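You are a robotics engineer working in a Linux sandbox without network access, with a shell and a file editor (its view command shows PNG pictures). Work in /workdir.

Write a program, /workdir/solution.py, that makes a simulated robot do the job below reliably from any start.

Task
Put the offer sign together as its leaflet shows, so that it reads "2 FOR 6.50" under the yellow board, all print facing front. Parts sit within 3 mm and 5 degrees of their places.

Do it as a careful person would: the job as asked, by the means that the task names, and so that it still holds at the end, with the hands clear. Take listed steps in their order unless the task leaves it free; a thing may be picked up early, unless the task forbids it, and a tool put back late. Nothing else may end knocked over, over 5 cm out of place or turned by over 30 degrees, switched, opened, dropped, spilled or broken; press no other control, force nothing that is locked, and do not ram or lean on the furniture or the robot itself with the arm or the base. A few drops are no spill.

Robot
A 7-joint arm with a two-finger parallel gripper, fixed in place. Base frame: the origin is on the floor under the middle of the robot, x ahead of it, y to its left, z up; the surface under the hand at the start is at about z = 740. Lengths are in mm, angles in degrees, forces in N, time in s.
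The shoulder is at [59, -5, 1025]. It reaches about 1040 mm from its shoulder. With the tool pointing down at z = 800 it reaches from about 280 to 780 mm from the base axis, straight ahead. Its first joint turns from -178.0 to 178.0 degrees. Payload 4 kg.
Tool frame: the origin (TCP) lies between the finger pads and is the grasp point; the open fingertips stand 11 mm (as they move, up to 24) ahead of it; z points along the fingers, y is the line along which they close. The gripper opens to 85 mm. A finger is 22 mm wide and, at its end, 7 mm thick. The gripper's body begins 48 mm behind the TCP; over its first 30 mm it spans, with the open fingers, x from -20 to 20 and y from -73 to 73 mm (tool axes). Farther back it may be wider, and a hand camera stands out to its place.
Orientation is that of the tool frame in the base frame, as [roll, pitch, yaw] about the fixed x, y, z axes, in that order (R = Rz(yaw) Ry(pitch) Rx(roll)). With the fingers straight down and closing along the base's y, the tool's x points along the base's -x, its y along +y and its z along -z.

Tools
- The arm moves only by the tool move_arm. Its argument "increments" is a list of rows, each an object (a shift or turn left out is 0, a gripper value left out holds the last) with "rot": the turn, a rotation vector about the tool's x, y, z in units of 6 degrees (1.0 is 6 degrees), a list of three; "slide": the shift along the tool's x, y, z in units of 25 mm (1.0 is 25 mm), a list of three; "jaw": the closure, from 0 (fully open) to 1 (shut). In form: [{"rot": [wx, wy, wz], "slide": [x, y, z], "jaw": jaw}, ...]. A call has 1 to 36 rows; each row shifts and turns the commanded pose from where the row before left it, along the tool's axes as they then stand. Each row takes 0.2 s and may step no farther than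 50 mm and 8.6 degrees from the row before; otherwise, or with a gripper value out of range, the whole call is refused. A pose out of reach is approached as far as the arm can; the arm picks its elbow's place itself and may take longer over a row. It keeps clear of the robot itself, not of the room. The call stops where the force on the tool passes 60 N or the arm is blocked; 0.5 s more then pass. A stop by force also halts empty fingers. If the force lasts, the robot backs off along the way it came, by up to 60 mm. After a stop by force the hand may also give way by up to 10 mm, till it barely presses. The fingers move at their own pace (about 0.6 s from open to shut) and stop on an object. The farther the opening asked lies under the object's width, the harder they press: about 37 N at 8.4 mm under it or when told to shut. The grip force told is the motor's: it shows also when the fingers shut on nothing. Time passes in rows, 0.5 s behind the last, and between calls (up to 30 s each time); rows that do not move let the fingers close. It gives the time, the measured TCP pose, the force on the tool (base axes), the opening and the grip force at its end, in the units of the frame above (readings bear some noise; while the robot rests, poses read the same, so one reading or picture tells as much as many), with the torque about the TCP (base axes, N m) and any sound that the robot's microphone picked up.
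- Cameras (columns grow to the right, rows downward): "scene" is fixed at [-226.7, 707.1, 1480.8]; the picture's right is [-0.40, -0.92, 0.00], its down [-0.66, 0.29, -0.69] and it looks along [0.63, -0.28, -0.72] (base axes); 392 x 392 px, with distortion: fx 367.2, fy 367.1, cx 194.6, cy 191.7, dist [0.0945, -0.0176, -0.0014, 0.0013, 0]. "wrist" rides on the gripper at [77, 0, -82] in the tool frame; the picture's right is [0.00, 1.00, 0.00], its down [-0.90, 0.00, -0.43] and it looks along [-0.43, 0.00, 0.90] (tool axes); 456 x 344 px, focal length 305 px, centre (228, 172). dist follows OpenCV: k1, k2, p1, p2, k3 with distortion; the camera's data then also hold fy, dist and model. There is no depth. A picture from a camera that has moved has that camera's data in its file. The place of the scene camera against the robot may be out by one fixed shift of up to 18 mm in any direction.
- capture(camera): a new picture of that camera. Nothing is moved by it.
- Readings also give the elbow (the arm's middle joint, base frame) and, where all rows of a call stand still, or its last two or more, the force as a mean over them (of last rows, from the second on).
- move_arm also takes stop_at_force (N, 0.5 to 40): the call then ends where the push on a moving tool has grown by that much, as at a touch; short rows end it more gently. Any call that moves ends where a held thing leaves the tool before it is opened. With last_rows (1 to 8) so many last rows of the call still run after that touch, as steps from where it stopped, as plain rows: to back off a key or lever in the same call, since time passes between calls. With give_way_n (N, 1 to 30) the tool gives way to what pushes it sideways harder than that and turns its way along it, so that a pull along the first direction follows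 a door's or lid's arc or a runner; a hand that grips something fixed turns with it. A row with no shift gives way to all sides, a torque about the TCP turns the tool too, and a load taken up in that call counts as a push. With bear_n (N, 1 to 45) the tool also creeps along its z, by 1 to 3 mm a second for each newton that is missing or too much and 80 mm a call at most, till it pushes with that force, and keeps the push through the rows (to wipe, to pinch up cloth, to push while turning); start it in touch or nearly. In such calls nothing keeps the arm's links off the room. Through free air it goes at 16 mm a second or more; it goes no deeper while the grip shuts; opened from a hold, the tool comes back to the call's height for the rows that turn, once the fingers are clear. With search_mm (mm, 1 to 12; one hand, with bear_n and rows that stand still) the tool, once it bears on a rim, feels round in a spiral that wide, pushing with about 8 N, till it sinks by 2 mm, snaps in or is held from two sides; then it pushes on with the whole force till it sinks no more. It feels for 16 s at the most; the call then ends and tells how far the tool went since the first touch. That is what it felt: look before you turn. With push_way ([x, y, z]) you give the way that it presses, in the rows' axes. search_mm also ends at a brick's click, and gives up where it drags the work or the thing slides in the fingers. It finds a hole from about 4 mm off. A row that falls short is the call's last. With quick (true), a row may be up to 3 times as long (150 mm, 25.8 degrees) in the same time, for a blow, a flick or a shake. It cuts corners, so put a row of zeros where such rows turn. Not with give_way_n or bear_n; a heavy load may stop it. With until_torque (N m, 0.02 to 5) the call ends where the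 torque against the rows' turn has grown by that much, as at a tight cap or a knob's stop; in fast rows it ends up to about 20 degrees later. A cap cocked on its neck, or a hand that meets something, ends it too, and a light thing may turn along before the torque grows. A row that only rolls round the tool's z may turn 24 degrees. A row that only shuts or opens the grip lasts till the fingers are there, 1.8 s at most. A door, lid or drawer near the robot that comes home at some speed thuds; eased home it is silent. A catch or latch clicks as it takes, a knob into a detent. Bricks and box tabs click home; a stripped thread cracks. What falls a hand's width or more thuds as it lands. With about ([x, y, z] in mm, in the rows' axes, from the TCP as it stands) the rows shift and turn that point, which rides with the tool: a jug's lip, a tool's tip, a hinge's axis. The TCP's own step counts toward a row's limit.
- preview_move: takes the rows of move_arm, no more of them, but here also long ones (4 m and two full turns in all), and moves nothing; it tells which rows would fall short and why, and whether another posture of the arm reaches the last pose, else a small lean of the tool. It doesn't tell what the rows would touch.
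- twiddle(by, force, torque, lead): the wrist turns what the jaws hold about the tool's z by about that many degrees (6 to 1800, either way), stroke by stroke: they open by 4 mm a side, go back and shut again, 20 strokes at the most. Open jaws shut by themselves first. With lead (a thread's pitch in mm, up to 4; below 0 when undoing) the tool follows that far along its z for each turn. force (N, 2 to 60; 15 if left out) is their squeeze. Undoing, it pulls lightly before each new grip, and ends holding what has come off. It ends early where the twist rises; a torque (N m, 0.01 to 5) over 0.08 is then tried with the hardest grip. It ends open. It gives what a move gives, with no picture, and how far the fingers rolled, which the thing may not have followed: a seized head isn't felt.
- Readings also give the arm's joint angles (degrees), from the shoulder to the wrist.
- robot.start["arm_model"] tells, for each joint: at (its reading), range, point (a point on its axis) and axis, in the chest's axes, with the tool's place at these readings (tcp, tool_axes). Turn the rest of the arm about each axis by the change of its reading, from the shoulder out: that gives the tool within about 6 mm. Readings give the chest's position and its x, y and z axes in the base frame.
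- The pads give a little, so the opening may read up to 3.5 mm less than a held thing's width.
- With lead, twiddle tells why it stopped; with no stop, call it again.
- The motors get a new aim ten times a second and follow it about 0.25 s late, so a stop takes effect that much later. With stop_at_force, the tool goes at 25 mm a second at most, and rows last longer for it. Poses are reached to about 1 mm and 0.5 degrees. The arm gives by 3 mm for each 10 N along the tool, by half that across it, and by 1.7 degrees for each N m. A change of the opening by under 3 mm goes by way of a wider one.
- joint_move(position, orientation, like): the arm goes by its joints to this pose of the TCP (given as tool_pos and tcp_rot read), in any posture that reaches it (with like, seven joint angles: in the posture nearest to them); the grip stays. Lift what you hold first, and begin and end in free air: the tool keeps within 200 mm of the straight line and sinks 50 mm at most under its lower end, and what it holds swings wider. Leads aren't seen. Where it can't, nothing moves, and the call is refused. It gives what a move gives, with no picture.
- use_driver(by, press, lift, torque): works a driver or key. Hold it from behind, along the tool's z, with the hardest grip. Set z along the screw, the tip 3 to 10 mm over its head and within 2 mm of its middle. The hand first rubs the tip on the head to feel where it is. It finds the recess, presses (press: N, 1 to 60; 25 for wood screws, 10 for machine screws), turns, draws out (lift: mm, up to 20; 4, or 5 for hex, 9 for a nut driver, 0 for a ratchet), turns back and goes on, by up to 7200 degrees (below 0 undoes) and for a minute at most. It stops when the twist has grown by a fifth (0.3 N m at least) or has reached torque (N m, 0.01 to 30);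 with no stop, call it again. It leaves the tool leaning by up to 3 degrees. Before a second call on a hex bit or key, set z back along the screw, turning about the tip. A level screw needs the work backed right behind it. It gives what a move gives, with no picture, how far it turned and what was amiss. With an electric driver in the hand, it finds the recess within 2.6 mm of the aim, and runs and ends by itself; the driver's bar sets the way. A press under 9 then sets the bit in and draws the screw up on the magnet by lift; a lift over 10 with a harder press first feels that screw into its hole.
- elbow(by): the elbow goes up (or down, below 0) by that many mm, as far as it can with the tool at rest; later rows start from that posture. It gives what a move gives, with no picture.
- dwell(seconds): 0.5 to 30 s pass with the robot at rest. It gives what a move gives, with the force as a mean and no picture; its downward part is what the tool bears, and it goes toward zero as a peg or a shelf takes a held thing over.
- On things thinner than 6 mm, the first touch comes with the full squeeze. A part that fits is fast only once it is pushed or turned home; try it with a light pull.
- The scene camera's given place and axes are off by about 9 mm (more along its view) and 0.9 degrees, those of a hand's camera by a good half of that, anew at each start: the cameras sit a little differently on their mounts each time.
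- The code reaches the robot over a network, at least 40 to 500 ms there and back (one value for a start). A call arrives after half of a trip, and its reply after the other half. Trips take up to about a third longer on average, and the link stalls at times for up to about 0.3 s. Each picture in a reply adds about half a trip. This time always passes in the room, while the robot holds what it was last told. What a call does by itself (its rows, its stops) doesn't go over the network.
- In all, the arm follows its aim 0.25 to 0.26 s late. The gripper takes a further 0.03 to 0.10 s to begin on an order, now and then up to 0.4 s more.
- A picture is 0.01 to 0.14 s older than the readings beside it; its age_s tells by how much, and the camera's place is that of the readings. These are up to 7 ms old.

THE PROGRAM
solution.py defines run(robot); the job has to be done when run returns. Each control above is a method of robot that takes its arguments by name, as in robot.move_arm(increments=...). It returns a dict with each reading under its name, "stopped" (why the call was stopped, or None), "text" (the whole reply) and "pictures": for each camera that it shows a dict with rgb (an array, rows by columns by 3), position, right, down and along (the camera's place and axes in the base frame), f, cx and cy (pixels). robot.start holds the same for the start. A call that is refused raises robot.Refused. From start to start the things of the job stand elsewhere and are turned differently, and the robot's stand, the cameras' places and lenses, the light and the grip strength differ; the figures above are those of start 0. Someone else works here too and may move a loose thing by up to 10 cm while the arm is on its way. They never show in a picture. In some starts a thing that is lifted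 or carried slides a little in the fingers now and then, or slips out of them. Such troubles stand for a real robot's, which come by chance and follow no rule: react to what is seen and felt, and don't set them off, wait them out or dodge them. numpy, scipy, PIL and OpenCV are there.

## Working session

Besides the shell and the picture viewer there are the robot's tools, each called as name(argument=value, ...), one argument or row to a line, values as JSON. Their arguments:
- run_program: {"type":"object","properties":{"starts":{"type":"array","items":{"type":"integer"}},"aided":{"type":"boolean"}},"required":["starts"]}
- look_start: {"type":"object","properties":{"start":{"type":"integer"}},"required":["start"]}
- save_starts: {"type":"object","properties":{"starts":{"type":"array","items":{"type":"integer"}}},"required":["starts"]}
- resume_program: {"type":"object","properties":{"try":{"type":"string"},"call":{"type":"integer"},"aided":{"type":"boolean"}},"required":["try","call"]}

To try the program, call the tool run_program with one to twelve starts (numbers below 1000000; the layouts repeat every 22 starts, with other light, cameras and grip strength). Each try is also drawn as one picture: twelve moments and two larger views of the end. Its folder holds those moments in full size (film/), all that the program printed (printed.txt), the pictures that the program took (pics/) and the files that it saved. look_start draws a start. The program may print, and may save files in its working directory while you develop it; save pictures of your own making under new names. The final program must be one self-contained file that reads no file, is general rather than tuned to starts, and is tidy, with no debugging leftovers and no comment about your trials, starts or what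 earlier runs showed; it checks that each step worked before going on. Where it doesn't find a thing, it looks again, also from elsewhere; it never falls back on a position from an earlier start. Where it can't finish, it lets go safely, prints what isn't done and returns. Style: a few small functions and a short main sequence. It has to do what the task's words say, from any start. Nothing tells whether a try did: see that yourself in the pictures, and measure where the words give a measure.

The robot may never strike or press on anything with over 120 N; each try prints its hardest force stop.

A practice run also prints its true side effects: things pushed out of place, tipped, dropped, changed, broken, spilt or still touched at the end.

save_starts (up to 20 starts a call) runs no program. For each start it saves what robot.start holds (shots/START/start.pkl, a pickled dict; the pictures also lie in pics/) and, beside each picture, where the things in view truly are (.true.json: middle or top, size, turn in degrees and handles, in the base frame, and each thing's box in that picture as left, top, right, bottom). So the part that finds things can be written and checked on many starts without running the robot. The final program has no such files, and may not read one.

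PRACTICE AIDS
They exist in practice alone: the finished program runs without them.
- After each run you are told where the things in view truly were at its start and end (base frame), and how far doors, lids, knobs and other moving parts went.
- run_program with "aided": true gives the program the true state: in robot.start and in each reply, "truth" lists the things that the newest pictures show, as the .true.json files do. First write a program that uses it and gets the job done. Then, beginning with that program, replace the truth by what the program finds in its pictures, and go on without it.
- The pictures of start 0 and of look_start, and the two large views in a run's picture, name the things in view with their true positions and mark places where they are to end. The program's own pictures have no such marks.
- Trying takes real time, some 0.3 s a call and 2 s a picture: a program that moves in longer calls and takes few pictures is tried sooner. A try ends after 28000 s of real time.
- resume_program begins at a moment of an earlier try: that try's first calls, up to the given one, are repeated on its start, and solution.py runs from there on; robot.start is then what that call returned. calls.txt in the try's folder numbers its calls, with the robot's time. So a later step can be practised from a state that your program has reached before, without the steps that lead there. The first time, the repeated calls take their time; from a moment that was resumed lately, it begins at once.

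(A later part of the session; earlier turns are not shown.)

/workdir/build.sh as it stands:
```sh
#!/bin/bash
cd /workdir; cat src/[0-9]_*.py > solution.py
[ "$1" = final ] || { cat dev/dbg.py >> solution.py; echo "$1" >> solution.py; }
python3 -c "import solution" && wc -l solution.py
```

```bash
cd /workdir && cat src/1_geometry.py
```

```text
"""Put the offer sign together: "2 FOR 6.50", end piece, two posts, yellow board.

Things are found by fitting their known shapes to the hand camera's pictures. Each part is
measured again in the hand, lowered into its joint under a force stop, and checked in place.
Poses are 4 x 4 matrices in the base frame; lengths are in mm, angles in degrees.
"""
from collections import namedtuple
from dataclasses import dataclass, replace
from functools import cached_property, lru_cache, partial
from itertools import combinations, product

import cv2
import numpy as np
from numpy.linalg import inv, norm
from scipy.ndimage import maximum_filter
from scipy.spatial.transform import Rotation

TABLE = 740.0
OPEN = 85.0


class Trouble(Exception):
    """A step went wrong: look at the table again and retry."""


# ---------------------------------------------------------------- geometry

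def pose(shift=(0, 0, 0), turn=(0, 0, 0)):
    T = np.eye(4)
    T[:3, :3] = Rotation.from_rotvec(turn, degrees=True).as_matrix()
    T[:3, 3] = shift
    return T


def spin(yaw):
    return pose(turn=(0, 0, yaw))


def up(height):
    return pose((0, 0, height))


def apply(T, points):
    return np.asarray(points, float) @ T[:3, :3].T + T[:3, 3]


def turn_of(T):
    return Rotation.from_matrix(T[:3, :3]).as_rotvec(degrees=True)


def bearing(v):
    return np.degrees(np.arctan2(v[1], v[0]))


def wrap(angle):
    return (angle + 180) % 360 - 180


def unit(v):
    return v / norm(v)


def ramp(x, zero, one):
    return np.clip((x - zero) / (one - zero), 0, 1)


def nudges(frame, span, steps):
    """A grid of motions: shifts along and turns about the frame's axes, up to span each way."""
    steps = np.int32(np.greater(span, 0) * steps)
    grid = np.array(list(product(*[np.arange(-n, n + 1) * s / max(n, 1) for s, n in zip(span, steps)])))
    moves = np.tile(np.eye(4), (len(grid), 1, 1))
    moves[:, :3, :3] = Rotation.from_rotvec(grid[:, 3:], degrees=True).as_matrix()
    moves[:, :3, 3] = grid[:, :3]
    return frame @ moves @ inv(frame)


# A solid is convex and has eight corners: four below, four above.
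FACES = np.array([(0, 1, 2, 3), (4, 5, 6, 7), (0, 1, 5, 4), (1, 2, 6, 5), (2, 3, 7, 6), (3, 0, 4, 7)])


def rect(x0, x1, y0, y1):
    return [(x0, y0), (x1, y0), (x1, y1), (x0, y1)]


def prism(outline, z0, z1, top=None):
    return np.array([(x, y, z0) for x, y in outline] + [(x, y, z1) for x, y in top or outline], float)


def box(x0, x1, y0, y1, z0, z1):
    return prism(rect(x0, x1, y0, y1), z0, z1)


def both(solid):
    return [solid, solid * (1, -1, 1)]


def planes(solids):
    corners = solids[:, FACES]
    middle = corners.mean(2)
    normal = np.cross(corners[:, :, 2] - corners[:, :, 0], corners[:, :, 3] - corners[:, :, 1])
    outward = np.sign(((middle - solids.mean(1)[:, None]) * normal).sum(-1))
    normal *= (outward / norm(normal, axis=-1))[..., None]
    return normal, (normal * middle).sum(-1)


def heights(points, solids):
    """How far each point lies outside each face of each solid: faces x solids x points."""
    normal, offset = planes(solids)
    return normal.transpose(1, 0, 2) @ points.T - offset.T[..., None]


def distance(points, solids):
    return heights(points, solids).max(0).min(0)


def hidden(points, eye, solids):
    """Whether a solid lies between the eye and each point."""
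    h = heights(np.vstack([points, eye]), solids) + 0.05
    a, b = h[..., :-1], h[..., -1:]
    crossing = a / np.where(abs(a - b) < 1e-9, 1e-9, a - b)
    enter = np.where(a > 0, np.where(b > 0, 2, crossing), 0).max(0)
    leave = np.where((b > 0) & (a <= 0), crossing, 1).min(0)
    return (enter < leave).any(0)


class Shape:
    """A union of solids, with points spaced along its outer edges."""

    def __init__(self, name, colours, solids, step=2.5):
        self.name, self.colours, self.solids, self.step = name, colours.split(), np.array(solids), step
        low, high = self.solids.min((0, 1)), self.solids.max((0, 1))
        self.centre, self.size = (low + high) / 2, high - low
        rows = []
        for corners, normal in zip(self.solids, planes(self.solids)[0]):
            for i, j in combinations(range(6), 2):
                shared = sorted(set(FACES[i]) & set(FACES[j]))
                if shared:
                    a, b = corners[shared]
                    count = max(1, round(norm(b - a) / step))
                    rows += [(a + (b - a) * (k + 0.5) / count, unit(b - a), normal[i], normal[j])
                             for k in range(count)]
        point, along, n1, n2 = np.array(rows).transpose(1, 0, 2)
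        outer = np.minimum(distance(point + 0.1 * n1 - 0.05 * n2, self.solids),
                           distance(point + 0.1 * n2 - 0.05 * n1, self.solids)) > 0
        self.points, self.along = point[outer], along[outer]

    @cached_property
    def cloud(self):
        """Points scattered in and closely around the shape."""
        random = np.random.default_rng(0)
        points = random.choice(self.points, 400)
        points[:100] = (points[:100] + points[100:200]) / 2
        return points + random.normal(0, 2 + self.size.max() / 30, points.shape)


# ---------------------------------------------------------------- the kit
# In a part's own axes x runs along the sign to the right, -y is its front and z is up.

def tongue(x):
    return [prism([(x - 5.2, -5.5), (x, -3.4), (x, 3.4), (x - 5.2, 5.5)], 3, 47)]


def lips(x, z0, z1):
    return both(prism([(x - 5.5, 6.5), (x, 3.9), (x, 11), (x - 5.5, 11)], z0, z1))


def socket(x0, x1, middle, z0, z1):
    return [box(x0, middle - 5.35, -11, 11, z0, z1), box(middle + 5.35, x1, -11, 11, z0, z1),
            *both(box(middle - 5.35, middle + 5.35, 5.35, 11, z0, z1))]


def block(length):
    half = length / 2
    return Shape("block", "red", [box(-half, half - 5.5, -11, 11, 0, 50), *tongue(-half), *lips(half, 0, 50)])


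def fingertip(opening):
    return np.sqrt(57 ** 2 - (opening / 2 - 6) ** 2) - 33


@lru_cache(None)
def hand_shape(opening):
    """Fingers, links, wrist and camera in the tool frame."""
    half, tip = opening / 2, fingertip(opening)
    return Shape("hand", "black", [
        *both(box(-11.5, 11.5, half, half + 8, tip - 38, tip)),
        *both(prism(rect(-20, 20, half + 1, half + 33), tip - 50, tip - 16, rect(-14, 14, half + 4, half + 17))),
        *both(prism(rect(-20, 20, 0, 60 + half * 0.3), -78, tip - 50, rect(-20, 20, half * 0.7, half + 33))),
        box(-45, 45, -45, 45, -340, -78), box(50, 112, -25, 25, -125, -68)], 8)


FIGURE, POINTED, WORD = block(34), block(44), block(58)
BLOCKS = (FIGURE, POINTED, WORD)
SHAPE_OF = {"2": FIGURE, "5": FIGURE, "0": FIGURE, "3": FIGURE, "6.": POINTED, "8.": POINTED, "FOR": WORD}
END = Shape("end piece", "black", socket(-13.9, 13.8, 1.9, 0, 50) + tongue(-13.9) + [box(-5, 9, -7, 7, 0, 18)])
DOVETAILED = (*BLOCKS, END)
TOWER = Shape("tower", "black", socket(-14, 8.5, -2, 0, 50) + lips(14, 0, 50))
PLATE = Shape("foot", "black red", [box(-138.8, 138.8, -36, 36, 0, 12), *both(box(-138.8, 138.8, 12, 36, 12, 17)),
                                    box(131, 138.8, -12, 12, 12, 17), box(-138.8, -131, -12, 12, 12, 17)], 3)
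TENON = 9.8
POST = Shape("post", "white", [prism(rect(-4, 4, -4, 4), 0, 3, rect(-4.9, 4.9, -4.9, 4.9)),
                               box(-4.9, 4.9, -4.9, 4.9, 3, 30), box(-7, 7, -7, 7, 30, 42),
                               box(-7, 0, -7, 7, 42, 105), *both(box(0, 7, 1.85, 7, 42, 100)),
                               *both(prism(rect(0, 7, 1.85, 7), 100, 105, rect(0, 7, 3.9, 7)))], 1.8)
BOARD = Shape("board", "yellow", [box(-117.5, 117.5, -1.5, 1.5, 0, 78)], 3)
RACK = Shape("rack", "wood", [box(-45, 45, -25, 25, 0, 30)], 3)
STAND = Shape("stand", "wood yellow", [box(-80, 80, -30, 30, 0, 22)], 4)
LEAFLET = Shape("leaflet", "white", [prism(rect(-210, 210, -96.5, -90), 0, 265, rect(-210, 210, 90, 96.5))], 7)
DOWN = pose(turn=(180, 0, 0))
SQUARE_TURNS = [pose(turn=turn) for turn in Rotation.create_group("O").as_rotvec(degrees=True)]


@dataclass(eq=False)
class Thing:
    shape: Shape
    T: np.ndarray
    score: float = 0.0
    text: str = None

    @property
    def solids(self):
        return apply(self.T, self.shape.solids)

    @property
    def points(self):
        return apply(self.T, self.shape.points)

    @property
    def centre(self):
        return apply(self.T, self.shape.centre)

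    @property
    def height(self):
        return self.solids[..., 2].min() - TABLE

    @property
    def upright(self):
        return self.T[2, 2] > 0.9

    def moved(self, motion):
        return replace(self, T=motion @ self.T)

    def turned(self, turn):
        """The thing turned about its own centre, in its own axes."""
        return replace(self, T=self.T @ pose(self.shape.centre) @ turn @ pose(-self.shape.centre))


def joined(shape, *parts):
    return Shape(shape.name, " ".join(shape.colours), np.vstack([shape.solids] + [p.solids for p in parts]),
                 shape.step)


def on_table(shape, spot, turn):
    thing = Thing(shape, turn)
    return thing.moved(pose((*(spot[:2] - thing.centre[:2]), -thing.height)))


def overlap(thing, others):
    """The share of the thing that would lie inside the others."""
    points = np.vstack([thing.points, (thing.points + thing.centre) / 2])
    return sum((distance(points, other.solids) < 0).mean() for other in others)


def hand_at(T, opening=OPEN):
    return Thing(hand_shape(round(min(opening, OPEN))), T)


TOWER_ON_FOOT = Thing(TOWER, pose((-116.9, 0, 12)))
BOARD_IN_STAND = Thing(BOARD, up(6))
POSTS_IN_RACK = [Thing(POST, pose((x, 0, 6), (0, 0, -90))) for x in (-26, 26)]
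FOOT, FULL_STAND = joined(PLATE, TOWER_ON_FOOT), joined(STAND, BOARD_IN_STAND)
```

```bash
cd /workdir && python3 -c "
import cv2,numpy as np,glob
fs=sorted(glob.glob('runs/035_start505/pics/*_wrist.png'))
def sheet(ids,name,s=1.0,n=4):
    ims=[]
    for i in ids:
        im=cv2.imread(f'runs/035_start505/pics/{i}_wrist.png'); im=cv2.resize(im,None,fx=s,fy=s,interpolation=cv2.INTER_CUBIC); cv2.putText(im,str(i),(5,20),0,0.7,(0,255,0),2); ims.append(im)
    while len(ims)%n: ims.append(ims[0]*0)
    cv2.imwrite(name,np.vstack([np.hstack(ims[i:i+n]) for i in range(0,len(ims),n)]))
sheet([334,345,350,354,358,363,377,380,384,387,389,392],'/tmp/a.png')
sheet([394,396,400,405,411,422,427,443,448,458,463,465],'/tmp/b.png')
"
```

```text
(no output)
```

View /tmp/a.png

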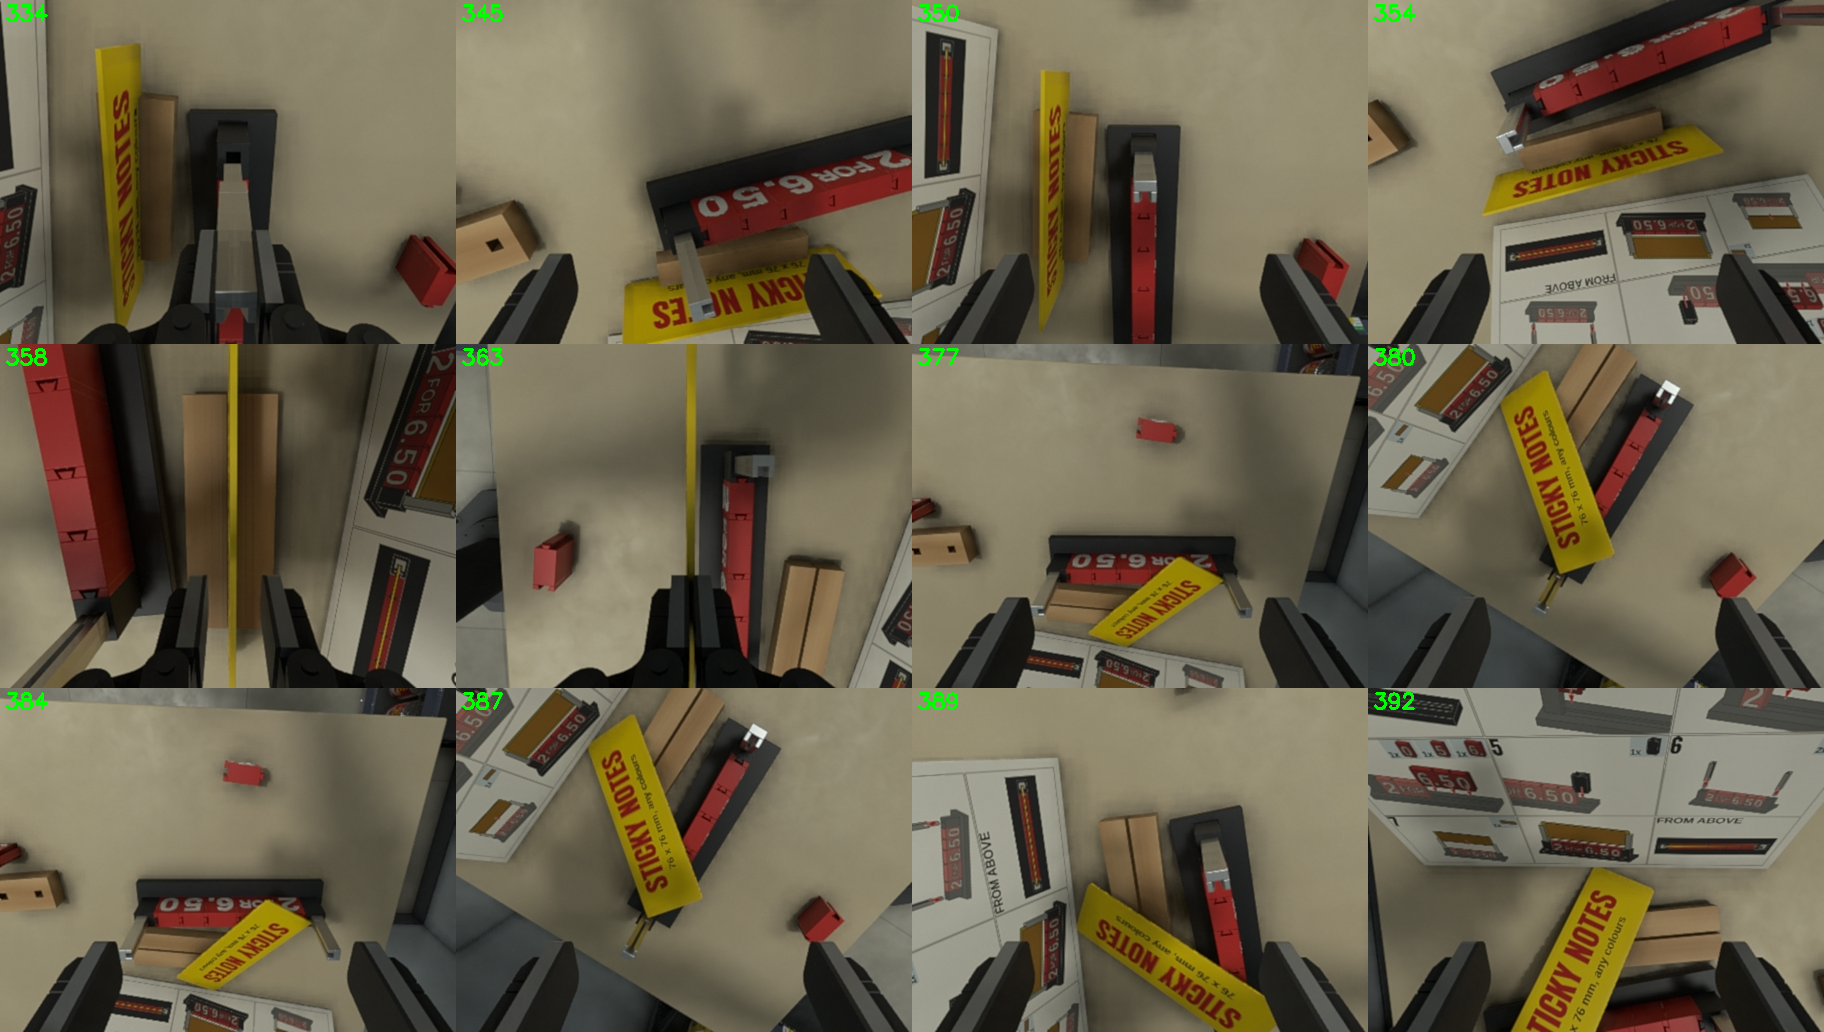

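View /tmp/b.png

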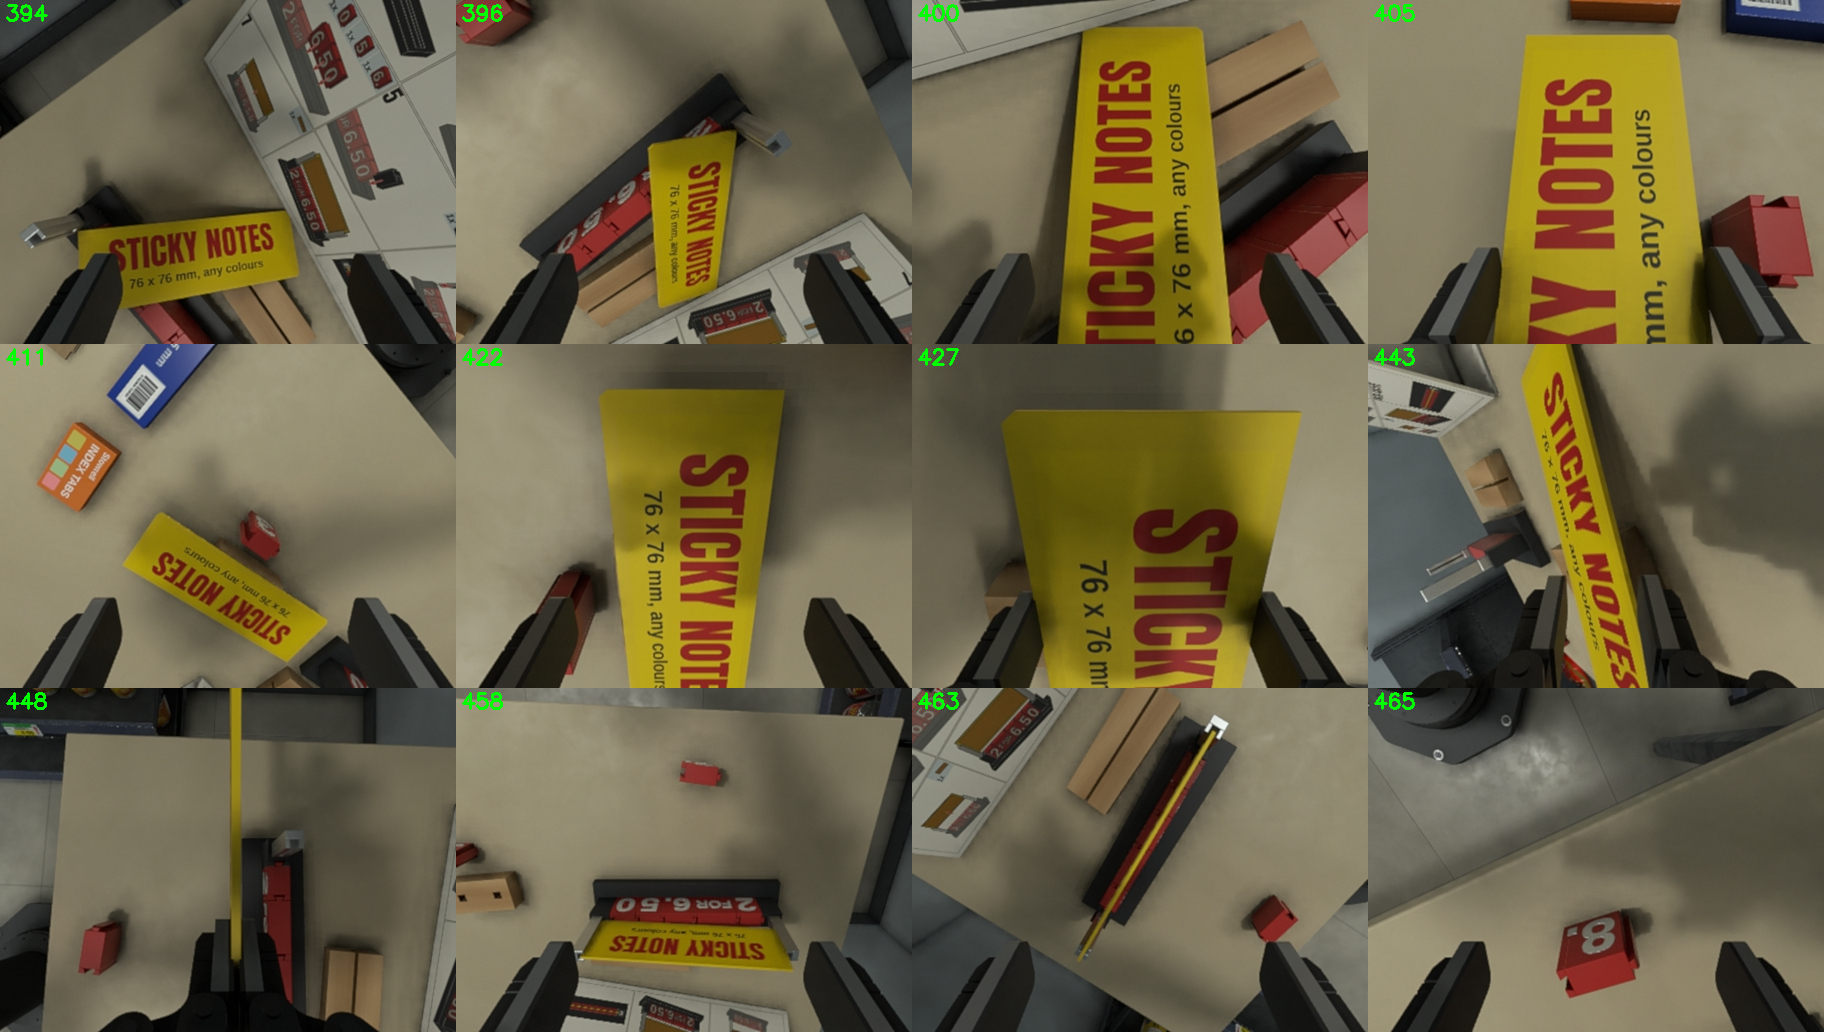

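```bash
cd /workdir && cp solution.py bak/final_035.py && ./build.sh && cat dev/dbg.py
```

```text
1558 solution.py


# ================================================================ development only
import pickle as _pk, time as _tm
np.set_printoptions(precision=2, suppress=True, linewidth=200)
_LOG = open('log.txt', 'w') if __name__ != 'solution' else None
def _p(*a): print(*a, file=_LOG, flush=True)
_S = dict(n=0, bench=None, log=[])
def _nm(t): return (t.text or t.shape.name + ('%d' % (t.shape.size[0] - 5) if t.shape.name == 'block' else ''))
def _d(T): return '%s %s' % (T[:3, 3].round(1), turn_of(T).round(1))
def _pack(t): return (t.shape.name, t.shape.colours, t.shape.solids, t.shape.step, t.T.copy(), t.score, t.text)
def _wrap(owner, name, after=None, before=None):
    f = owner[name] if isinstance(owner, dict) else getattr(owner, name)
    def g(*a, **k):
        if before: before(*a, **k)
        r = f(*a, **k)
        if after: after(r, *a, **k)
        return r
    if isinstance(owner, dict): owner[name] = g
    else: setattr(owner, name, g)
def _snap(self):
    r = self.robot.capture(camera="wrist"); _S['n'] += 1
    d = {**self.arm.reply, **r, 'mount': self.mount, 'things': [_pack(t) for t in self.things], 'held': [_pack(t.moved(self.arm.tool)) for t in self.held], 'ahead': self.ahead}
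    _pk.dump(d, open('v%03d.pkl' % _S['n'], 'wb'))
    v = View(r["pictures"]["wrist"], self.arm.opening, self.mount); v.n = _S['n']
    _p('  [pic %d call %d t=%.0f]' % (_S['n'], _S.get('calls', 0), self.arm.reply['clock']), 'q', np.array(self.arm.reply['joint angles']).round())
    return v
Bench.snap = _snap
def _moved(r, self, *goals, **k):
    e = inv(goals[-1]) @ self.tool
    if not r or k.get('stop_at_force') or norm(e[:3, 3]) > 4:
        _p('  move', r, k, 'err', _d(e), 'F', self.reply['ft_force'], 'Tq', self.reply['ft_torque'], 'w', self.reply['gripper_width'], (self.reply['stopped'] or '').replace('the force on the tool changed by as much as was asked','touch').split('; the comm')[0], 'call', _S.get('calls'))
    if not r and self.cramped: _p('  CRAMPED', np.round(self.reply['joint angles']), [l for l in self.reply['text'].split('\n') if 'reach' in l])
_wrap(Arm, 'move', _moved)
_wrap(Bench, 'survey', lambda r, s, *a, **k: _p('SURVEY', '; '.join('%s %s %.0f %.2f' % (_nm(t), t.centre.round()[:2], bearing(t.T[:, 0]), t.score) for t in s.things)))
_wrap(globals(), 'fit_mount', lambda r, v, *a, **k: _p('MOUNT', _d(r[1]), 'score %.2f' % r[0].score, 'foot', _d(r[0].T)))
def _fitlog(tag):
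    def f(r, view, thing, *a, **k):
        if _S.get('quiet'): return
        v = view[0] if isinstance(view, list) else view
        _S['log'].append((v.n, tag, _pack(r)))
        _p('   ', tag, _nm(r), '%.2f' % r.score, _d(inv(thing.T) @ r.T) if isinstance(thing, Thing) and tag in ('track', 'mate') else _d(r.T))
    return f
for _n in ('track', 'explain', 'read_block', 'read_board'): _wrap(globals(), _n, _fitlog(_n))
for _n in ('find', 'fit_mount'): _wrap(globals(), _n, lambda *a, **k: _S.update(quiet=False), lambda *a, **k: _S.update(quiet=True))
_wrap(globals(), 'bring', lambda r, b, s: (_p('DONE', s.name), _S.update(done=_S['calls'])), lambda b, s: (_S.update(step=s), _p('STEP', s.name, 'call', _S['calls'])))
_wrap(Bench, 'calibrate', lambda r, b: _p('MOUNT2', _d(b.mount)))
_wrap(globals(), 'plan', lambda r, b, s, t, f: _p('  PLAN', _nm(t), _d(t.T), 'w%.0f c%.1f ->' % (grasps(t.shape)[r[0]].width, f[r[0]]), r[1].func.__qualname__, _d(r[1].args[2]) if len(r[1].args) > 2 else 'joint %.0f' % bearing(r[1].args[1].place[:, 0])))
def _picked(r, b, t, g, w):
    _p('  PICKED', _nm(t), 'grasp', _d(g.T), 'skew', _d(inv(t.T @ g.T) @ w.T), 'w', b.arm.opening, b.arm.reply['grasp_force'])
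    if _S['step'].name in _DROPS: _DROPS.remove(_S['step'].name); _S['drop'] = True
_wrap(globals(), 'pick', _picked)
_wrap(globals(), 'sight_joint', lambda r, b, s: _p('    shift', (inv(b.the(b.sign).T @ s.place) @ r[1])[:3, 3], 'slack %.1f' % b.slack))
_wrap(globals(), 'release', before=lambda b: _p('  SEAT', _d(inv(b.the(b.sign).T @ _S['step'].place) @ b.arm.tool @ b.held[0].T)) if b.all(b.sign) and _S['step'].mates else 0)
_wrap(globals(), 'locate_in_joint', lambda r, b, s: _p('  CHECK', s.name, '%.2f %s' % (r.score, _d(pose(-s.shape.centre) @ inv(b.the(b.sign).T @ s.place) @ r.T @ pose(s.shape.centre))) if r else 'absent'))
_wrap(globals(), 'patches', lambda r, m, s, n: _p('  PATCHES near', n.round(), r[:5].round().tolist()))
def _fallen(r, m, s, spot, o):
    _p('  FALLEN', _nm(r), '%.2f' % r.score, 'pics', [v.n for v in m], r.centre, 'up', r.T[2, :3])
    _S['log'] += [(v.n, 'fallen', _pack(r)) for v in m]
    _pk.dump(([v.n for v in m], _pack(r), spot, [_pack(t) for t in o]), open('fallen%03d.pkl' % _S['n'], 'wb'))
_wrap(globals(), 'explain_fallen', _fallen)
_DROPS = []
_ti = Trouble.__init__
def _tinit(s, *a): _ti(s, *a); _p('TROUBLE', *a, 'call', _S['calls'])
Trouble.__init__ = _tinit
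_KEYS = ('stopped text clock tool_pos tcp_rot ft_force ft_torque gripper_width grasp_force elbow pictures truth').split() + ['joint angles', 'mean force', 'chest position', 'chest axes']
class _Robot:
    def __init__(s, r): s._r = r
    def __getattr__(s, n):
        a = getattr(s._r, n)
        if n in ('start', 'Refused'): return a
        def f(**k):
            _S['calls'] = _S.get('calls', 0) + 1
            if _S['calls'] - _S.get('done', 0) > 330: raise RuntimeError('too many calls')
            if _S.get('drop') and n == 'move_arm' and len(k['increments']) > 6:
                rows = k['increments']; rng = np.random.default_rng(int(abs(rows[3]['slide'][0] + rows[-4]['slide'][2]) * 1e9))
                m = rng.integers(1, len(rows) - 2); rows[m]['jaw'] = max(0, 1 - (_S['w'] + 6) / 85); _S['drop'] = False
                a(increments=rows[:m + 3]); r = a(increments=[{}, {'jaw': 1}, {}]); _S['calls'] += 1
                r['stopped'] = 'INJECTED the held thing left the tool'
            else: r = a(**k)
            _S['w'] = r.get('gripper_width', _S.get('w'))
            if n in ('elbow', 'joint_move'): _p('  ' + n, np.array(r['joint angles']).round(), r['stopped'] or '')
            extra = {x: r[x] for x in r if x not in _KEYS and not x.startswith(('joints allow', 'stops so', 'taken', 'stopped in', 'out of reach'))}
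            if extra: _p('  EXTRA', n, _S['calls'], extra)
            return r
        return f
_run = run
def run(robot):
    t = _tm.process_time()
    try: _run(_Robot(robot))
    except Exception as e:
        import traceback; _p(traceback.format_exc()); print('EXC', repr(e))
    finally:
        _pk.dump(_S['log'], open('fits.pkl', 'wb'))
        import resource; _p('END cpu %.0f pics %d calls %d rss %d' % (_tm.process_time() - t, _S['n'], _S['calls'], resource.getrusage(0).ru_maxrss / 1e3))
_SETS = None
_run2 = run
def run(robot):
    if _SETS:
        k = int(abs(robot.start['pictures']['scene']['position'][0]) * 10) % len(_SETS); _DROPS.extend(_SETS[k]); _p('DROPS', _DROPS)
    _run2(robot)

_insert = insert
def insert(bench, step):
    if step.shape is not BOARD or 'cock' not in _DROPS: return _insert(bench, step)
    _DROPS.remove('cock'); seat, joint = sight_joint(bench, step); _p('INJECTED cock')
    goal = joint @ pose((-10, 0, 37), (0, 14, 0)); H = inv(bench.held[0].T)
    bench.arm.move(goal @ up(75) @ H); bench.arm.move(goal @ H, step=2, stop_at_force=5)
    release(bench)
    return locate_in_joint(bench, step)

_sight = sight_joint
def sight_joint(bench, step):
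    seat, joint = _sight(bench, step)
    if 'out:' + step.name not in _DROPS: return seat, joint
    _DROPS.remove('out:' + step.name); _p('INJECTED outside'); D = pose((7 + 3 * (step.name == '0'), 0, 0))
    return seat @ D, joint @ D

_sight2 = sight_joint
def sight_joint(bench, step):
    seat, joint = _sight2(bench, step)
    for k, x in ('side+', 3), ('side-', -2.6):
        if step.shape is BOARD and k in _DROPS: _DROPS.remove(k); _p('INJECTED', k); seat = seat @ pose((x, 0, 0))
    return seat, joint
```

run_program(
  starts=[505],
  aided=true,
)

```text
start 505: the program ran to its end; ended at 799 s after 314 calls; force stops 0; side effects: none; picture: runs/036_start505/film.png
truly, at the start (base frame, mm): sign foot middle [336.0, 561.0, 771.0], turned -42.0 degrees; figure two block middle [272.0, 402.0, 765.0], turned -123.0 degrees; word block middle [60.0, 603.0, 765.0], turned -102.0 degrees; figure six block middle [241.0, 482.0, 765.0], turned 123.0 degrees; figure five block middle [239.0, 765.0, 765.0], turned 132.0 degrees; figure zero block middle [95.0, 678.0, 765.0], turned -180.0 degrees; end piece middle [150.0, 598.0, 765.0], turned 115.0 degrees; grooved post middle [487.0, 426.0, 798.0], turned -128.0 degrees; grooved post middle [528.0, 394.0, 798.0], turned -128.0 degrees; offer board middle [410.0, 643.0, 785.0], turned -48.0 degrees; figure eight block middle [158.0, 500.0, 765.0], turned -50.0 degrees; figure three block middle [483.0, 352.0, 765.0], turned -40.0 degrees; post holder middle [507.0, 410.0, 755.0], turned -38.0 degrees; card holder middle [409.0, 642.0, 751.0], turned -48.0 degrees; pen carton middle [559.0, 170.0, 749.0], turned 44.0 degrees
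truly, at the end (base frame, mm): sign foot middle [336.0, 561.0, 771.0], turned -42.0 degrees; figure two block middle [270.0, 621.0, 777.0], turned -42.0 degrees; word block middle [304.0, 590.0, 777.0], turned -42.0 degrees; figure six block middle [342.0, 556.0, 777.0], turned -42.0 degrees; figure five block middle [371.0, 529.0, 777.0], turned -42.0 degrees; figure zero block middle [397.0, 506.0, 777.0], turned -42.0 degrees; end piece middle [420.0, 485.0, 777.0], turned -42.0 degrees; grooved post middle [248.0, 642.0, 824.0], turned -42.0 degrees; grooved post middle [424.0, 482.0, 824.0], turned 138.0 degrees; offer board middle [336.0, 562.0, 853.0], turned -42.0 degrees; card holder middle [410.0, 644.0, 751.0], turned -49.0 degrees; figure eight block middle [158.0, 500.0, 765.0], turned -50.0 degrees
truly, parts that move: brown mailer left inner wall turns from 90 (shut) to 0 (open) degrees: 0 at the start, 0 to 0 on the way, 0 at the end; brown mailer left wall top turns from 90 (shut) to 0 (open) degrees: 0 at the start, 0 to 0 on the way, 0 at the end; brown mailer left outer wall turns from 90 (shut) to 0 (open) degrees: -0 at the start, -0 to -0 on the way, -0 at the end; brown mailer left front ear turns from 90 (shut) to 0 (open) degrees: -0 at the start, -0 to -0 on the way, -0 at the end; brown mailer left back ear turns from 90 (shut) to 0 (open) degrees: 0 at the start, 0 to 0 on the way, 0 at the end
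```

```bash
cd /workdir && cat > dev/peek.py <<'EOF'
import numpy as np
def run(robot):
    s = robot.start
    print({k: s.get(k) for k in ('stopped', 'tool_pos', 'tcp_rot', 'ft_force', 'ft_torque', 'gripper_width')})
    seen = []
    for cam in 'wrist', 'scene':
        seen += robot.capture(camera=cam).get('truth', [])
    for t in seen:
        if any(w in str(t) for w in ('grooved', 'offer board', 'end piece', 'sign foot')): print(str(t)[:260])
EOF
cp dev/peek.py solution.py
```

```text
(no output)
```

resume_program(
  try="035_start505",
  call=325,
  aided=true,
)

```text
start 505: the program ran to its end; ended at 837 s after 2 calls; force stops 0; side effects: sign header is still touched; picture: runs/037_start505/film.png
truly, at the start (base frame, mm): sign foot middle [336.0, 561.0, 771.0], turned -42.0 degrees; figure two block middle [272.0, 402.0, 765.0], turned -123.0 degrees; word block middle [60.0, 603.0, 765.0], turned -102.0 degrees; figure six block middle [241.0, 482.0, 765.0], turned 123.0 degrees; figure five block middle [239.0, 765.0, 765.0], turned 132.0 degrees; figure zero block middle [95.0, 678.0, 765.0], turned -180.0 degrees; end piece middle [150.0, 598.0, 765.0], turned 115.0 degrees; grooved post middle [487.0, 426.0, 798.0], turned -128.0 degrees; grooved post middle [528.0, 394.0, 798.0], turned -128.0 degrees; offer board middle [410.0, 643.0, 785.0], turned -48.0 degrees; figure eight block middle [158.0, 500.0, 765.0], turned -50.0 degrees; figure three block middle [483.0, 352.0, 765.0], turned -40.0 degrees; post holder middle [507.0, 410.0, 755.0], turned -38.0 degrees; card holder middle [409.0, 642.0, 751.0], turned -48.0 degrees; pen carton middle [559.0, 170.0, 749.0], turned 44.0 degrees
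truly, at the end (base frame, mm): sign foot middle [300.0, 630.0, 771.0], turned -43.0 degrees; figure two block middle [235.0, 690.0, 777.0], turned -43.0 degrees; word block middle [270.0, 658.0, 777.0], turned -43.0 degrees; figure six block middle [308.0, 623.0, 777.0], turned -42.0 degrees; figure five block middle [337.0, 597.0, 777.0], turned -42.0 degrees; figure zero block middle [362.0, 573.0, 778.0], turned -42.0 degrees; end piece middle [386.0, 552.0, 778.0], turned -42.0 degrees; grooved post middle [213.0, 712.0, 825.0], turned -42.0 degrees; grooved post middle [392.0, 547.0, 825.0], turned 138.0 degrees; offer board middle [298.0, 628.0, 872.0], turned -41.0 degrees; card holder middle [411.0, 644.0, 751.0], turned -49.0 degrees; figure eight block middle [158.0, 500.0, 765.0], turned -50.0 degrees; sign leaflet middle [515.0, 803.0, 873.0], turned -55.0 degrees; post holder middle [507.0, 410.0, 755.0], turned -38.0 degrees; figure three block middle [483.0, 352.0, 765.0], turned -40.0 degrees
truly, parts that move: brown mailer left inner wall turns from 90 (shut) to 0 (open) degrees: 0 at the start, 0 to 0 on the way, 0 at the end; brown mailer left wall top turns from 90 (shut) to 0 (open) degrees: 0 at the start, 0 to 0 on the way, 0 at the end; brown mailer left outer wall turns from 90 (shut) to 0 (open) degrees: -0 at the start, -0 to -0 on the way, -0 at the end; brown mailer left front ear turns from 90 (shut) to 0 (open) degrees: -0 at the start, -0 to -0 on the way, -0 at the end; brown mailer left back ear turns from 90 (shut) to 0 (open) degrees: 0 at the start, 0 to 0 on the way, 0 at the end
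{'stopped': None, 'tool_pos': [303.0, 627.3, 927.8], 'tcp_rot': [179.8, -15.2, 137.8], 'ft_force': [-2.6, -2.6, -0.3], 'ft_torque': [0.0, 0.23, 0.35], 'gripper_width': 3.5}
{'name': 'sign foot', 'centre': [300.0, 630.0, 771.0], 'size': [278.0, 72.0, 62.0], 'yaw': -43.0, 'tilt': 0, 'foot_top_z': [740.0, 802.0]}
{'name': 'end piece', 'centre': [386.0, 552.0, 778.0], 'size': [33.0, 22.0, 50.0], 'yaw': -42.0, 'tilt': 4, 'foot_top_z': [752.0, 804.0]}
{'name': 'grooved post', 'centre': [213.0, 712.0, 825.0], 'size': [14.0, 14.0, 105.0], 'yaw': -42.0, 'tilt': 1, 'foot_top_z': [772.0, 877.0]}
{'name': 'grooved post', 'centre': [392.0, 547.0, 825.0], 'size': [14.0, 14.0, 105.0], 'yaw': 138.0, 'tilt': 5, 'foot_top_z': [772.0, 878.0]}
{'name': 'offer board', 'centre': [298.0, 628.0, 872.0], 'size': [235.0, 3.0, 78.0], 'yaw': -41.0, 'tilt': 4, 'foot_top_z': [832.0, 911.0]}
{'name': 'sign foot', 'centre': [300.0, 630.0, 771.0], 'size': [278.0, 72.0, 62.0], 'yaw': -43.0, 'tilt': 0, 'foot_top_z': [740.0, 802.0]}
{'name': 'end piece', 'centre': [386.0, 552.0, 778.0], 'size': [33.0, 22.0, 50.0], 'yaw': -42.0, 'tilt': 4, 'foot_top_z': [752.0, 804.0]}
{'name': 'grooved post', 'centre': [213.0, 712.0, 825.0], 'size': [14.0, 14.0, 105.0], 'yaw': -42.0, 'tilt': 1, 'foot_top_z': [772.0, 877.0]}
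{'name': 'grooved post', 'centre': [392.0, 547.0, 825.0], 'size': [14.0, 14.0, 105.0], 'yaw': 138.0, 'tilt': 5, 'foot_top_z': [772.0, 878.0]}
{'name': 'offer board', 'centre': [298.0, 628.0, 872.0], 'size': [235.0, 3.0, 78.0], 'yaw': -41.0, 'tilt': 4, 'foot_top_z': [832.0, 911.0]}
```

```bash
cd /workdir && ls runs/035_start505/pics | grep png | tr '\n' ' '; grep -n capture runs/035_start505/calls.txt | awk '{print $1,$2}' | tr '\n' ';'; sed -i "s/'end piece', 'sign foot'/'end piece', 'sign foot', 'block'/; s/for cam in 'wrist', 'scene'/for cam in ['scene']/" dev/peek.py; cp dev/peek.py solution.py
```

```text
000_scene.png 000_wrist.png 005_wrist.png 008_wrist.png 011_wrist.png 013_wrist.png 016_wrist.png 018_wrist.png 021_wrist.png 023_wrist.png 026_wrist.png 029_wrist.png 033_wrist.png 035_wrist.png 038_wrist.png 042_wrist.png 045_wrist.png 049_wrist.png 051_wrist.png 053_wrist.png 056_wrist.png 058_wrist.png 060_wrist.png 063_wrist.png 065_wrist.png 067_wrist.png 070_wrist.png 074_wrist.png 077_wrist.png 081_wrist.png 084_wrist.png 090_wrist.png 094_wrist.png 097_wrist.png 100_wrist.png 102_wrist.png 104_wrist.png 106_wrist.png 108_wrist.png 111_wrist.png 113_wrist.png 116_wrist.png 127_wrist.png 131_wrist.png 133_wrist.png 136_wrist.png 142_wrist.png 149_wrist.png 160_wrist.png 163_wrist.png 166_wrist.png 169_wrist.png 177_wrist.png 188_wrist.png 192_wrist.png 197_wrist.png 200_wrist.png 204_wrist.png 209_wrist.png 217_wrist.png 224_wrist.png 235_wrist.png 239_wrist.png 243_wrist.png 246_wrist.png 251_wrist.png 263_wrist.png 266_wrist.png 270_wrist.png 273_wrist.png 279_wrist.png 291_wrist.png 295_wrist.png 300_wrist.png 304_wrist.png 309_wrist.png 320_wrist.png 323_wrist.png 325_wrist.png 328_wrist.png 334_wrist.png 345_wrist.png 350_wrist.png 354_wrist.png 358_wrist.png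 363_wrist.png 377_wrist.png 380_wrist.png 384_wrist.png 387_wrist.png 389_wrist.png 392_wrist.png 394_wrist.png 396_wrist.png 400_wrist.png 405_wrist.png 411_wrist.png 413_wrist.png 415_wrist.png 417_wrist.png 422_wrist.png 427_wrist.png 432_wrist.png 435_wrist.png 437_wrist.png 439_wrist.png 443_wrist.png 448_wrist.png 458_wrist.png 463_wrist.png 465_wrist.png 4:4 8.6;7:7 12.4;9:9 14.9;11:11 17.4;13:13 20.0;15:15 22.5;17:17 25.0;19:19 27.5;21:21 30.0;23:23 65.9;26:26 71.0;28:28 74.9;30:30 78.9;33:33 85.1;35:35 91.6;38:38 100.4;40:40 102.9;42:42 105.4;44:44 107.9;46:46 110.4;48:48 112.9;50:50 115.5;52:52 118.0;54:54 120.5;56:56 156.0;59:59 165.1;62:62 173.5;65:65 178.8;68:68 184.5;73:73 197.0;76:76 205.8;79:79 209.6;81:81 212.2;83:83 214.7;85:85 217.2;87:87 219.8;89:89 222.3;91:91 224.8;93:93 227.3;95:95 256.4;105:105 280.6;108:108 290.1;110:110 296.9;113:113 302.6;118:118 314.5;124:124 324.6;134:134 347.5;137:137 356.8;139:139 360.1;142:142 365.7;149:149 383.1;159:159 406.2;163:163 418.0;167:167 429.6;170:170 437.6;173:173 451.3;178:178 463.6;185:185 483.2;192:192 502.1;202:202 525.1;206:206 536.4;209:209 543.3;212:212 548.8;217:217 563.0;228:228 587.7;231:231 597.4;234:234 602.3;237:237 607.8;243:243 624.5;254:254 648.8;258:258 659.9;262:262 670.9;266:266 680.9;271:271 694.1;281:281 716.5;284:284 725.5;286:286 733.3;289:289 741.7;294:294 754.6;305:305 782.3;309:309 793.3;313:313 805.2;317:317 814.4;322:322 826.4;335:335 870.7;338:338 879.6;341:341 889.5;344:344 898.4;346:346 902.2;349:349 907.5;351:351 910.8;353:353 914.9;356:356 938.7;361:361 952.4;367:367 965.4;369:369 969.7;371:371 973.0;373:373 977.4;377:377 998.8;382:382 1011.1;387:387 1023.1;390:390 1029.3;392:392 1032.7;394:394 1037.0;397:397 1056.2;402:402 1069.9;412:412 1097.4;416:416 1107.5;418:418 1116.0;
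```

resume_program(
  try="035_start505",
  call=294,
  aided=true,
)

```text
start 505: the program ran to its end; ended at 755 s after 1 calls; force stops 0; side effects: sign post1 is still touched; picture: runs/038_start505/film.png
truly, at the start (base frame, mm): sign foot middle [336.0, 561.0, 771.0], turned -42.0 degrees; figure two block middle [272.0, 402.0, 765.0], turned -123.0 degrees; word block middle [60.0, 603.0, 765.0], turned -102.0 degrees; figure six block middle [241.0, 482.0, 765.0], turned 123.0 degrees; figure five block middle [239.0, 765.0, 765.0], turned 132.0 degrees; figure zero block middle [95.0, 678.0, 765.0], turned -180.0 degrees; end piece middle [150.0, 598.0, 765.0], turned 115.0 degrees; grooved post middle [487.0, 426.0, 798.0], turned -128.0 degrees; grooved post middle [528.0, 394.0, 798.0], turned -128.0 degrees; offer board middle [410.0, 643.0, 785.0], turned -48.0 degrees; figure eight block middle [158.0, 500.0, 765.0], turned -50.0 degrees; figure three block middle [483.0, 352.0, 765.0], turned -40.0 degrees; post holder middle [507.0, 410.0, 755.0], turned -38.0 degrees; card holder middle [409.0, 642.0, 751.0], turned -48.0 degrees; pen carton middle [559.0, 170.0, 749.0], turned 44.0 degrees
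truly, at the end (base frame, mm): sign foot middle [300.0, 630.0, 771.0], turned -43.0 degrees; figure two block middle [235.0, 690.0, 777.0], turned -43.0 degrees; word block middle [269.0, 659.0, 777.0], turned -42.0 degrees; figure six block middle [307.0, 624.0, 777.0], turned -42.0 degrees; figure five block middle [335.0, 598.0, 777.0], turned -43.0 degrees; figure zero block middle [360.0, 575.0, 777.0], turned -42.0 degrees; end piece middle [384.0, 554.0, 777.0], turned -42.0 degrees; grooved post middle [212.0, 711.0, 824.0], turned -42.0 degrees; grooved post middle [388.0, 551.0, 875.0], turned 138.0 degrees; offer board middle [410.0, 643.0, 785.0], turned -48.0 degrees; card holder middle [409.0, 642.0, 751.0], turned -48.0 degrees; post holder middle [507.0, 410.0, 755.0], turned -38.0 degrees; figure three block middle [483.0, 352.0, 765.0], turned -40.0 degrees; figure eight block middle [158.0, 500.0, 765.0], turned -50.0 degrees; sign leaflet middle [515.0, 803.0, 873.0], turned -55.0 degrees; index tab carton middle [672.0, 276.0, 749.0], turned 49.0 degrees
truly, parts that move: brown mailer left inner wall turns from 90 (shut) to 0 (open) degrees: 0 at the start, 0 to 0 on the way, 0 at the end; brown mailer left wall top turns from 90 (shut) to 0 (open) degrees: 0 at the start, 0 to 0 on the way, 0 at the end; brown mailer left outer wall turns from 90 (shut) to 0 (open) degrees: -0 at the start, -0 to -0 on the way, -0 at the end; brown mailer left front ear turns from 90 (shut) to 0 (open) degrees: -0 at the start, -0 to -0 on the way, -0 at the end; brown mailer left back ear turns from 90 (shut) to 0 (open) degrees: 0 at the start, 0 to 0 on the way, 0 at the end
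{'stopped': None, 'tool_pos': [388.1, 551.0, 921.5], 'tcp_rot': [179.8, 0.0, -42.3], 'ft_force': [-0.1, -0.2, -0.2], 'ft_torque': [-0.01, -0.01, 0.01], 'gripper_width': 14.1}
{'name': 'sign foot', 'centre': [300.0, 630.0, 771.0], 'size': [278.0, 72.0, 62.0], 'yaw': -43.0, 'tilt': 0, 'foot_top_z': [740.0, 802.0]}
{'name': 'figure two block', 'centre': [235.0, 690.0, 777.0], 'size': [39.0, 22.0, 50.0], 'yaw': -43.0, 'tilt': 0, 'foot_top_z': [752.0, 802.0]}
{'name': 'word block', 'centre': [269.0, 659.0, 777.0], 'size': [63.0, 22.0, 50.0], 'yaw': -42.0, 'tilt': 0, 'foot_top_z': [752.0, 802.0]}
{'name': 'figure six block', 'centre': [307.0, 624.0, 777.0], 'size': [49.0, 22.0, 50.0], 'yaw': -42.0, 'tilt': 0, 'foot_top_z': [752.0, 802.0]}
{'name': 'figure five block', 'centre': [335.0, 598.0, 777.0], 'size': [39.0, 22.0, 50.0], 'yaw': -43.0, 'tilt': 0, 'foot_top_z': [752.0, 802.0]}
{'name': 'figure zero block', 'centre': [360.0, 575.0, 777.0], 'size': [39.0, 22.0, 50.0], 'yaw': -42.0, 'tilt': 0, 'foot_top_z': [752.0, 802.0]}
{'name': 'end piece', 'centre': [384.0, 554.0, 777.0], 'size': [33.0, 22.0, 50.0], 'yaw': -42.0, 'tilt': 0, 'foot_top_z': [752.0, 802.0]}
{'name': 'grooved post', 'centre': [212.0, 711.0, 824.0], 'size': [14.0, 14.0, 105.0], 'yaw': -42.0, 'tilt': 0, 'foot_top_z': [772.0, 877.0]}
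{'name': 'grooved post', 'centre': [388.0, 551.0, 875.0], 'size': [14.0, 14.0, 105.0], 'yaw': 138.0, 'tilt': 0, 'foot_top_z': [822.0, 927.0]}
{'name': 'offer board', 'centre': [410.0, 643.0, 785.0], 'size': [235.0, 3.0, 78.0], 'yaw': -48.0, 'tilt': 1, 'foot_top_z': [746.0, 824.0]}
{'name': 'figure three block', 'centre': [483.0, 352.0, 765.0], 'size': [39.0, 22.0, 50.0], 'yaw': -40.0, 'tilt': 0, 'foot_top_z': [740.0, 790.0]}
{'name': 'figure eight block', 'centre': [158.0, 500.0, 765.0], 'size': [49.0, 22.0, 50.0], 'yaw': -50.0, 'tilt': 0, 'foot_top_z': [740.0, 790.0]}
```

```bash
cd /workdir && python3 -c "
import cv2,numpy as np,glob
def sheet(ids,name,s=1.0,n=4):
    ims=[]
    for i in ids:
        im=cv2.imread(f'runs/035_start505/pics/{i}_wrist.png'); im=cv2.resize(im,None,fx=s,fy=s,interpolation=cv2.INTER_CUBIC); im=np.uint8(255*(im/255)**0.65); cv2.putText(im,str(i),(5,20),0,0.7,(0,255,0),2); ims.append(im)
    while len(ims)%n: ims.append(ims[0]*0)
    cv2.imwrite(name,np.vstack([np.hstack(ims[i:i+n]) for i in range(0,len(ims),n)]))
sheet([263,291,320,345,354,377],'/tmp/a.png',1.45,3)
"
```

```text
(no output)
```

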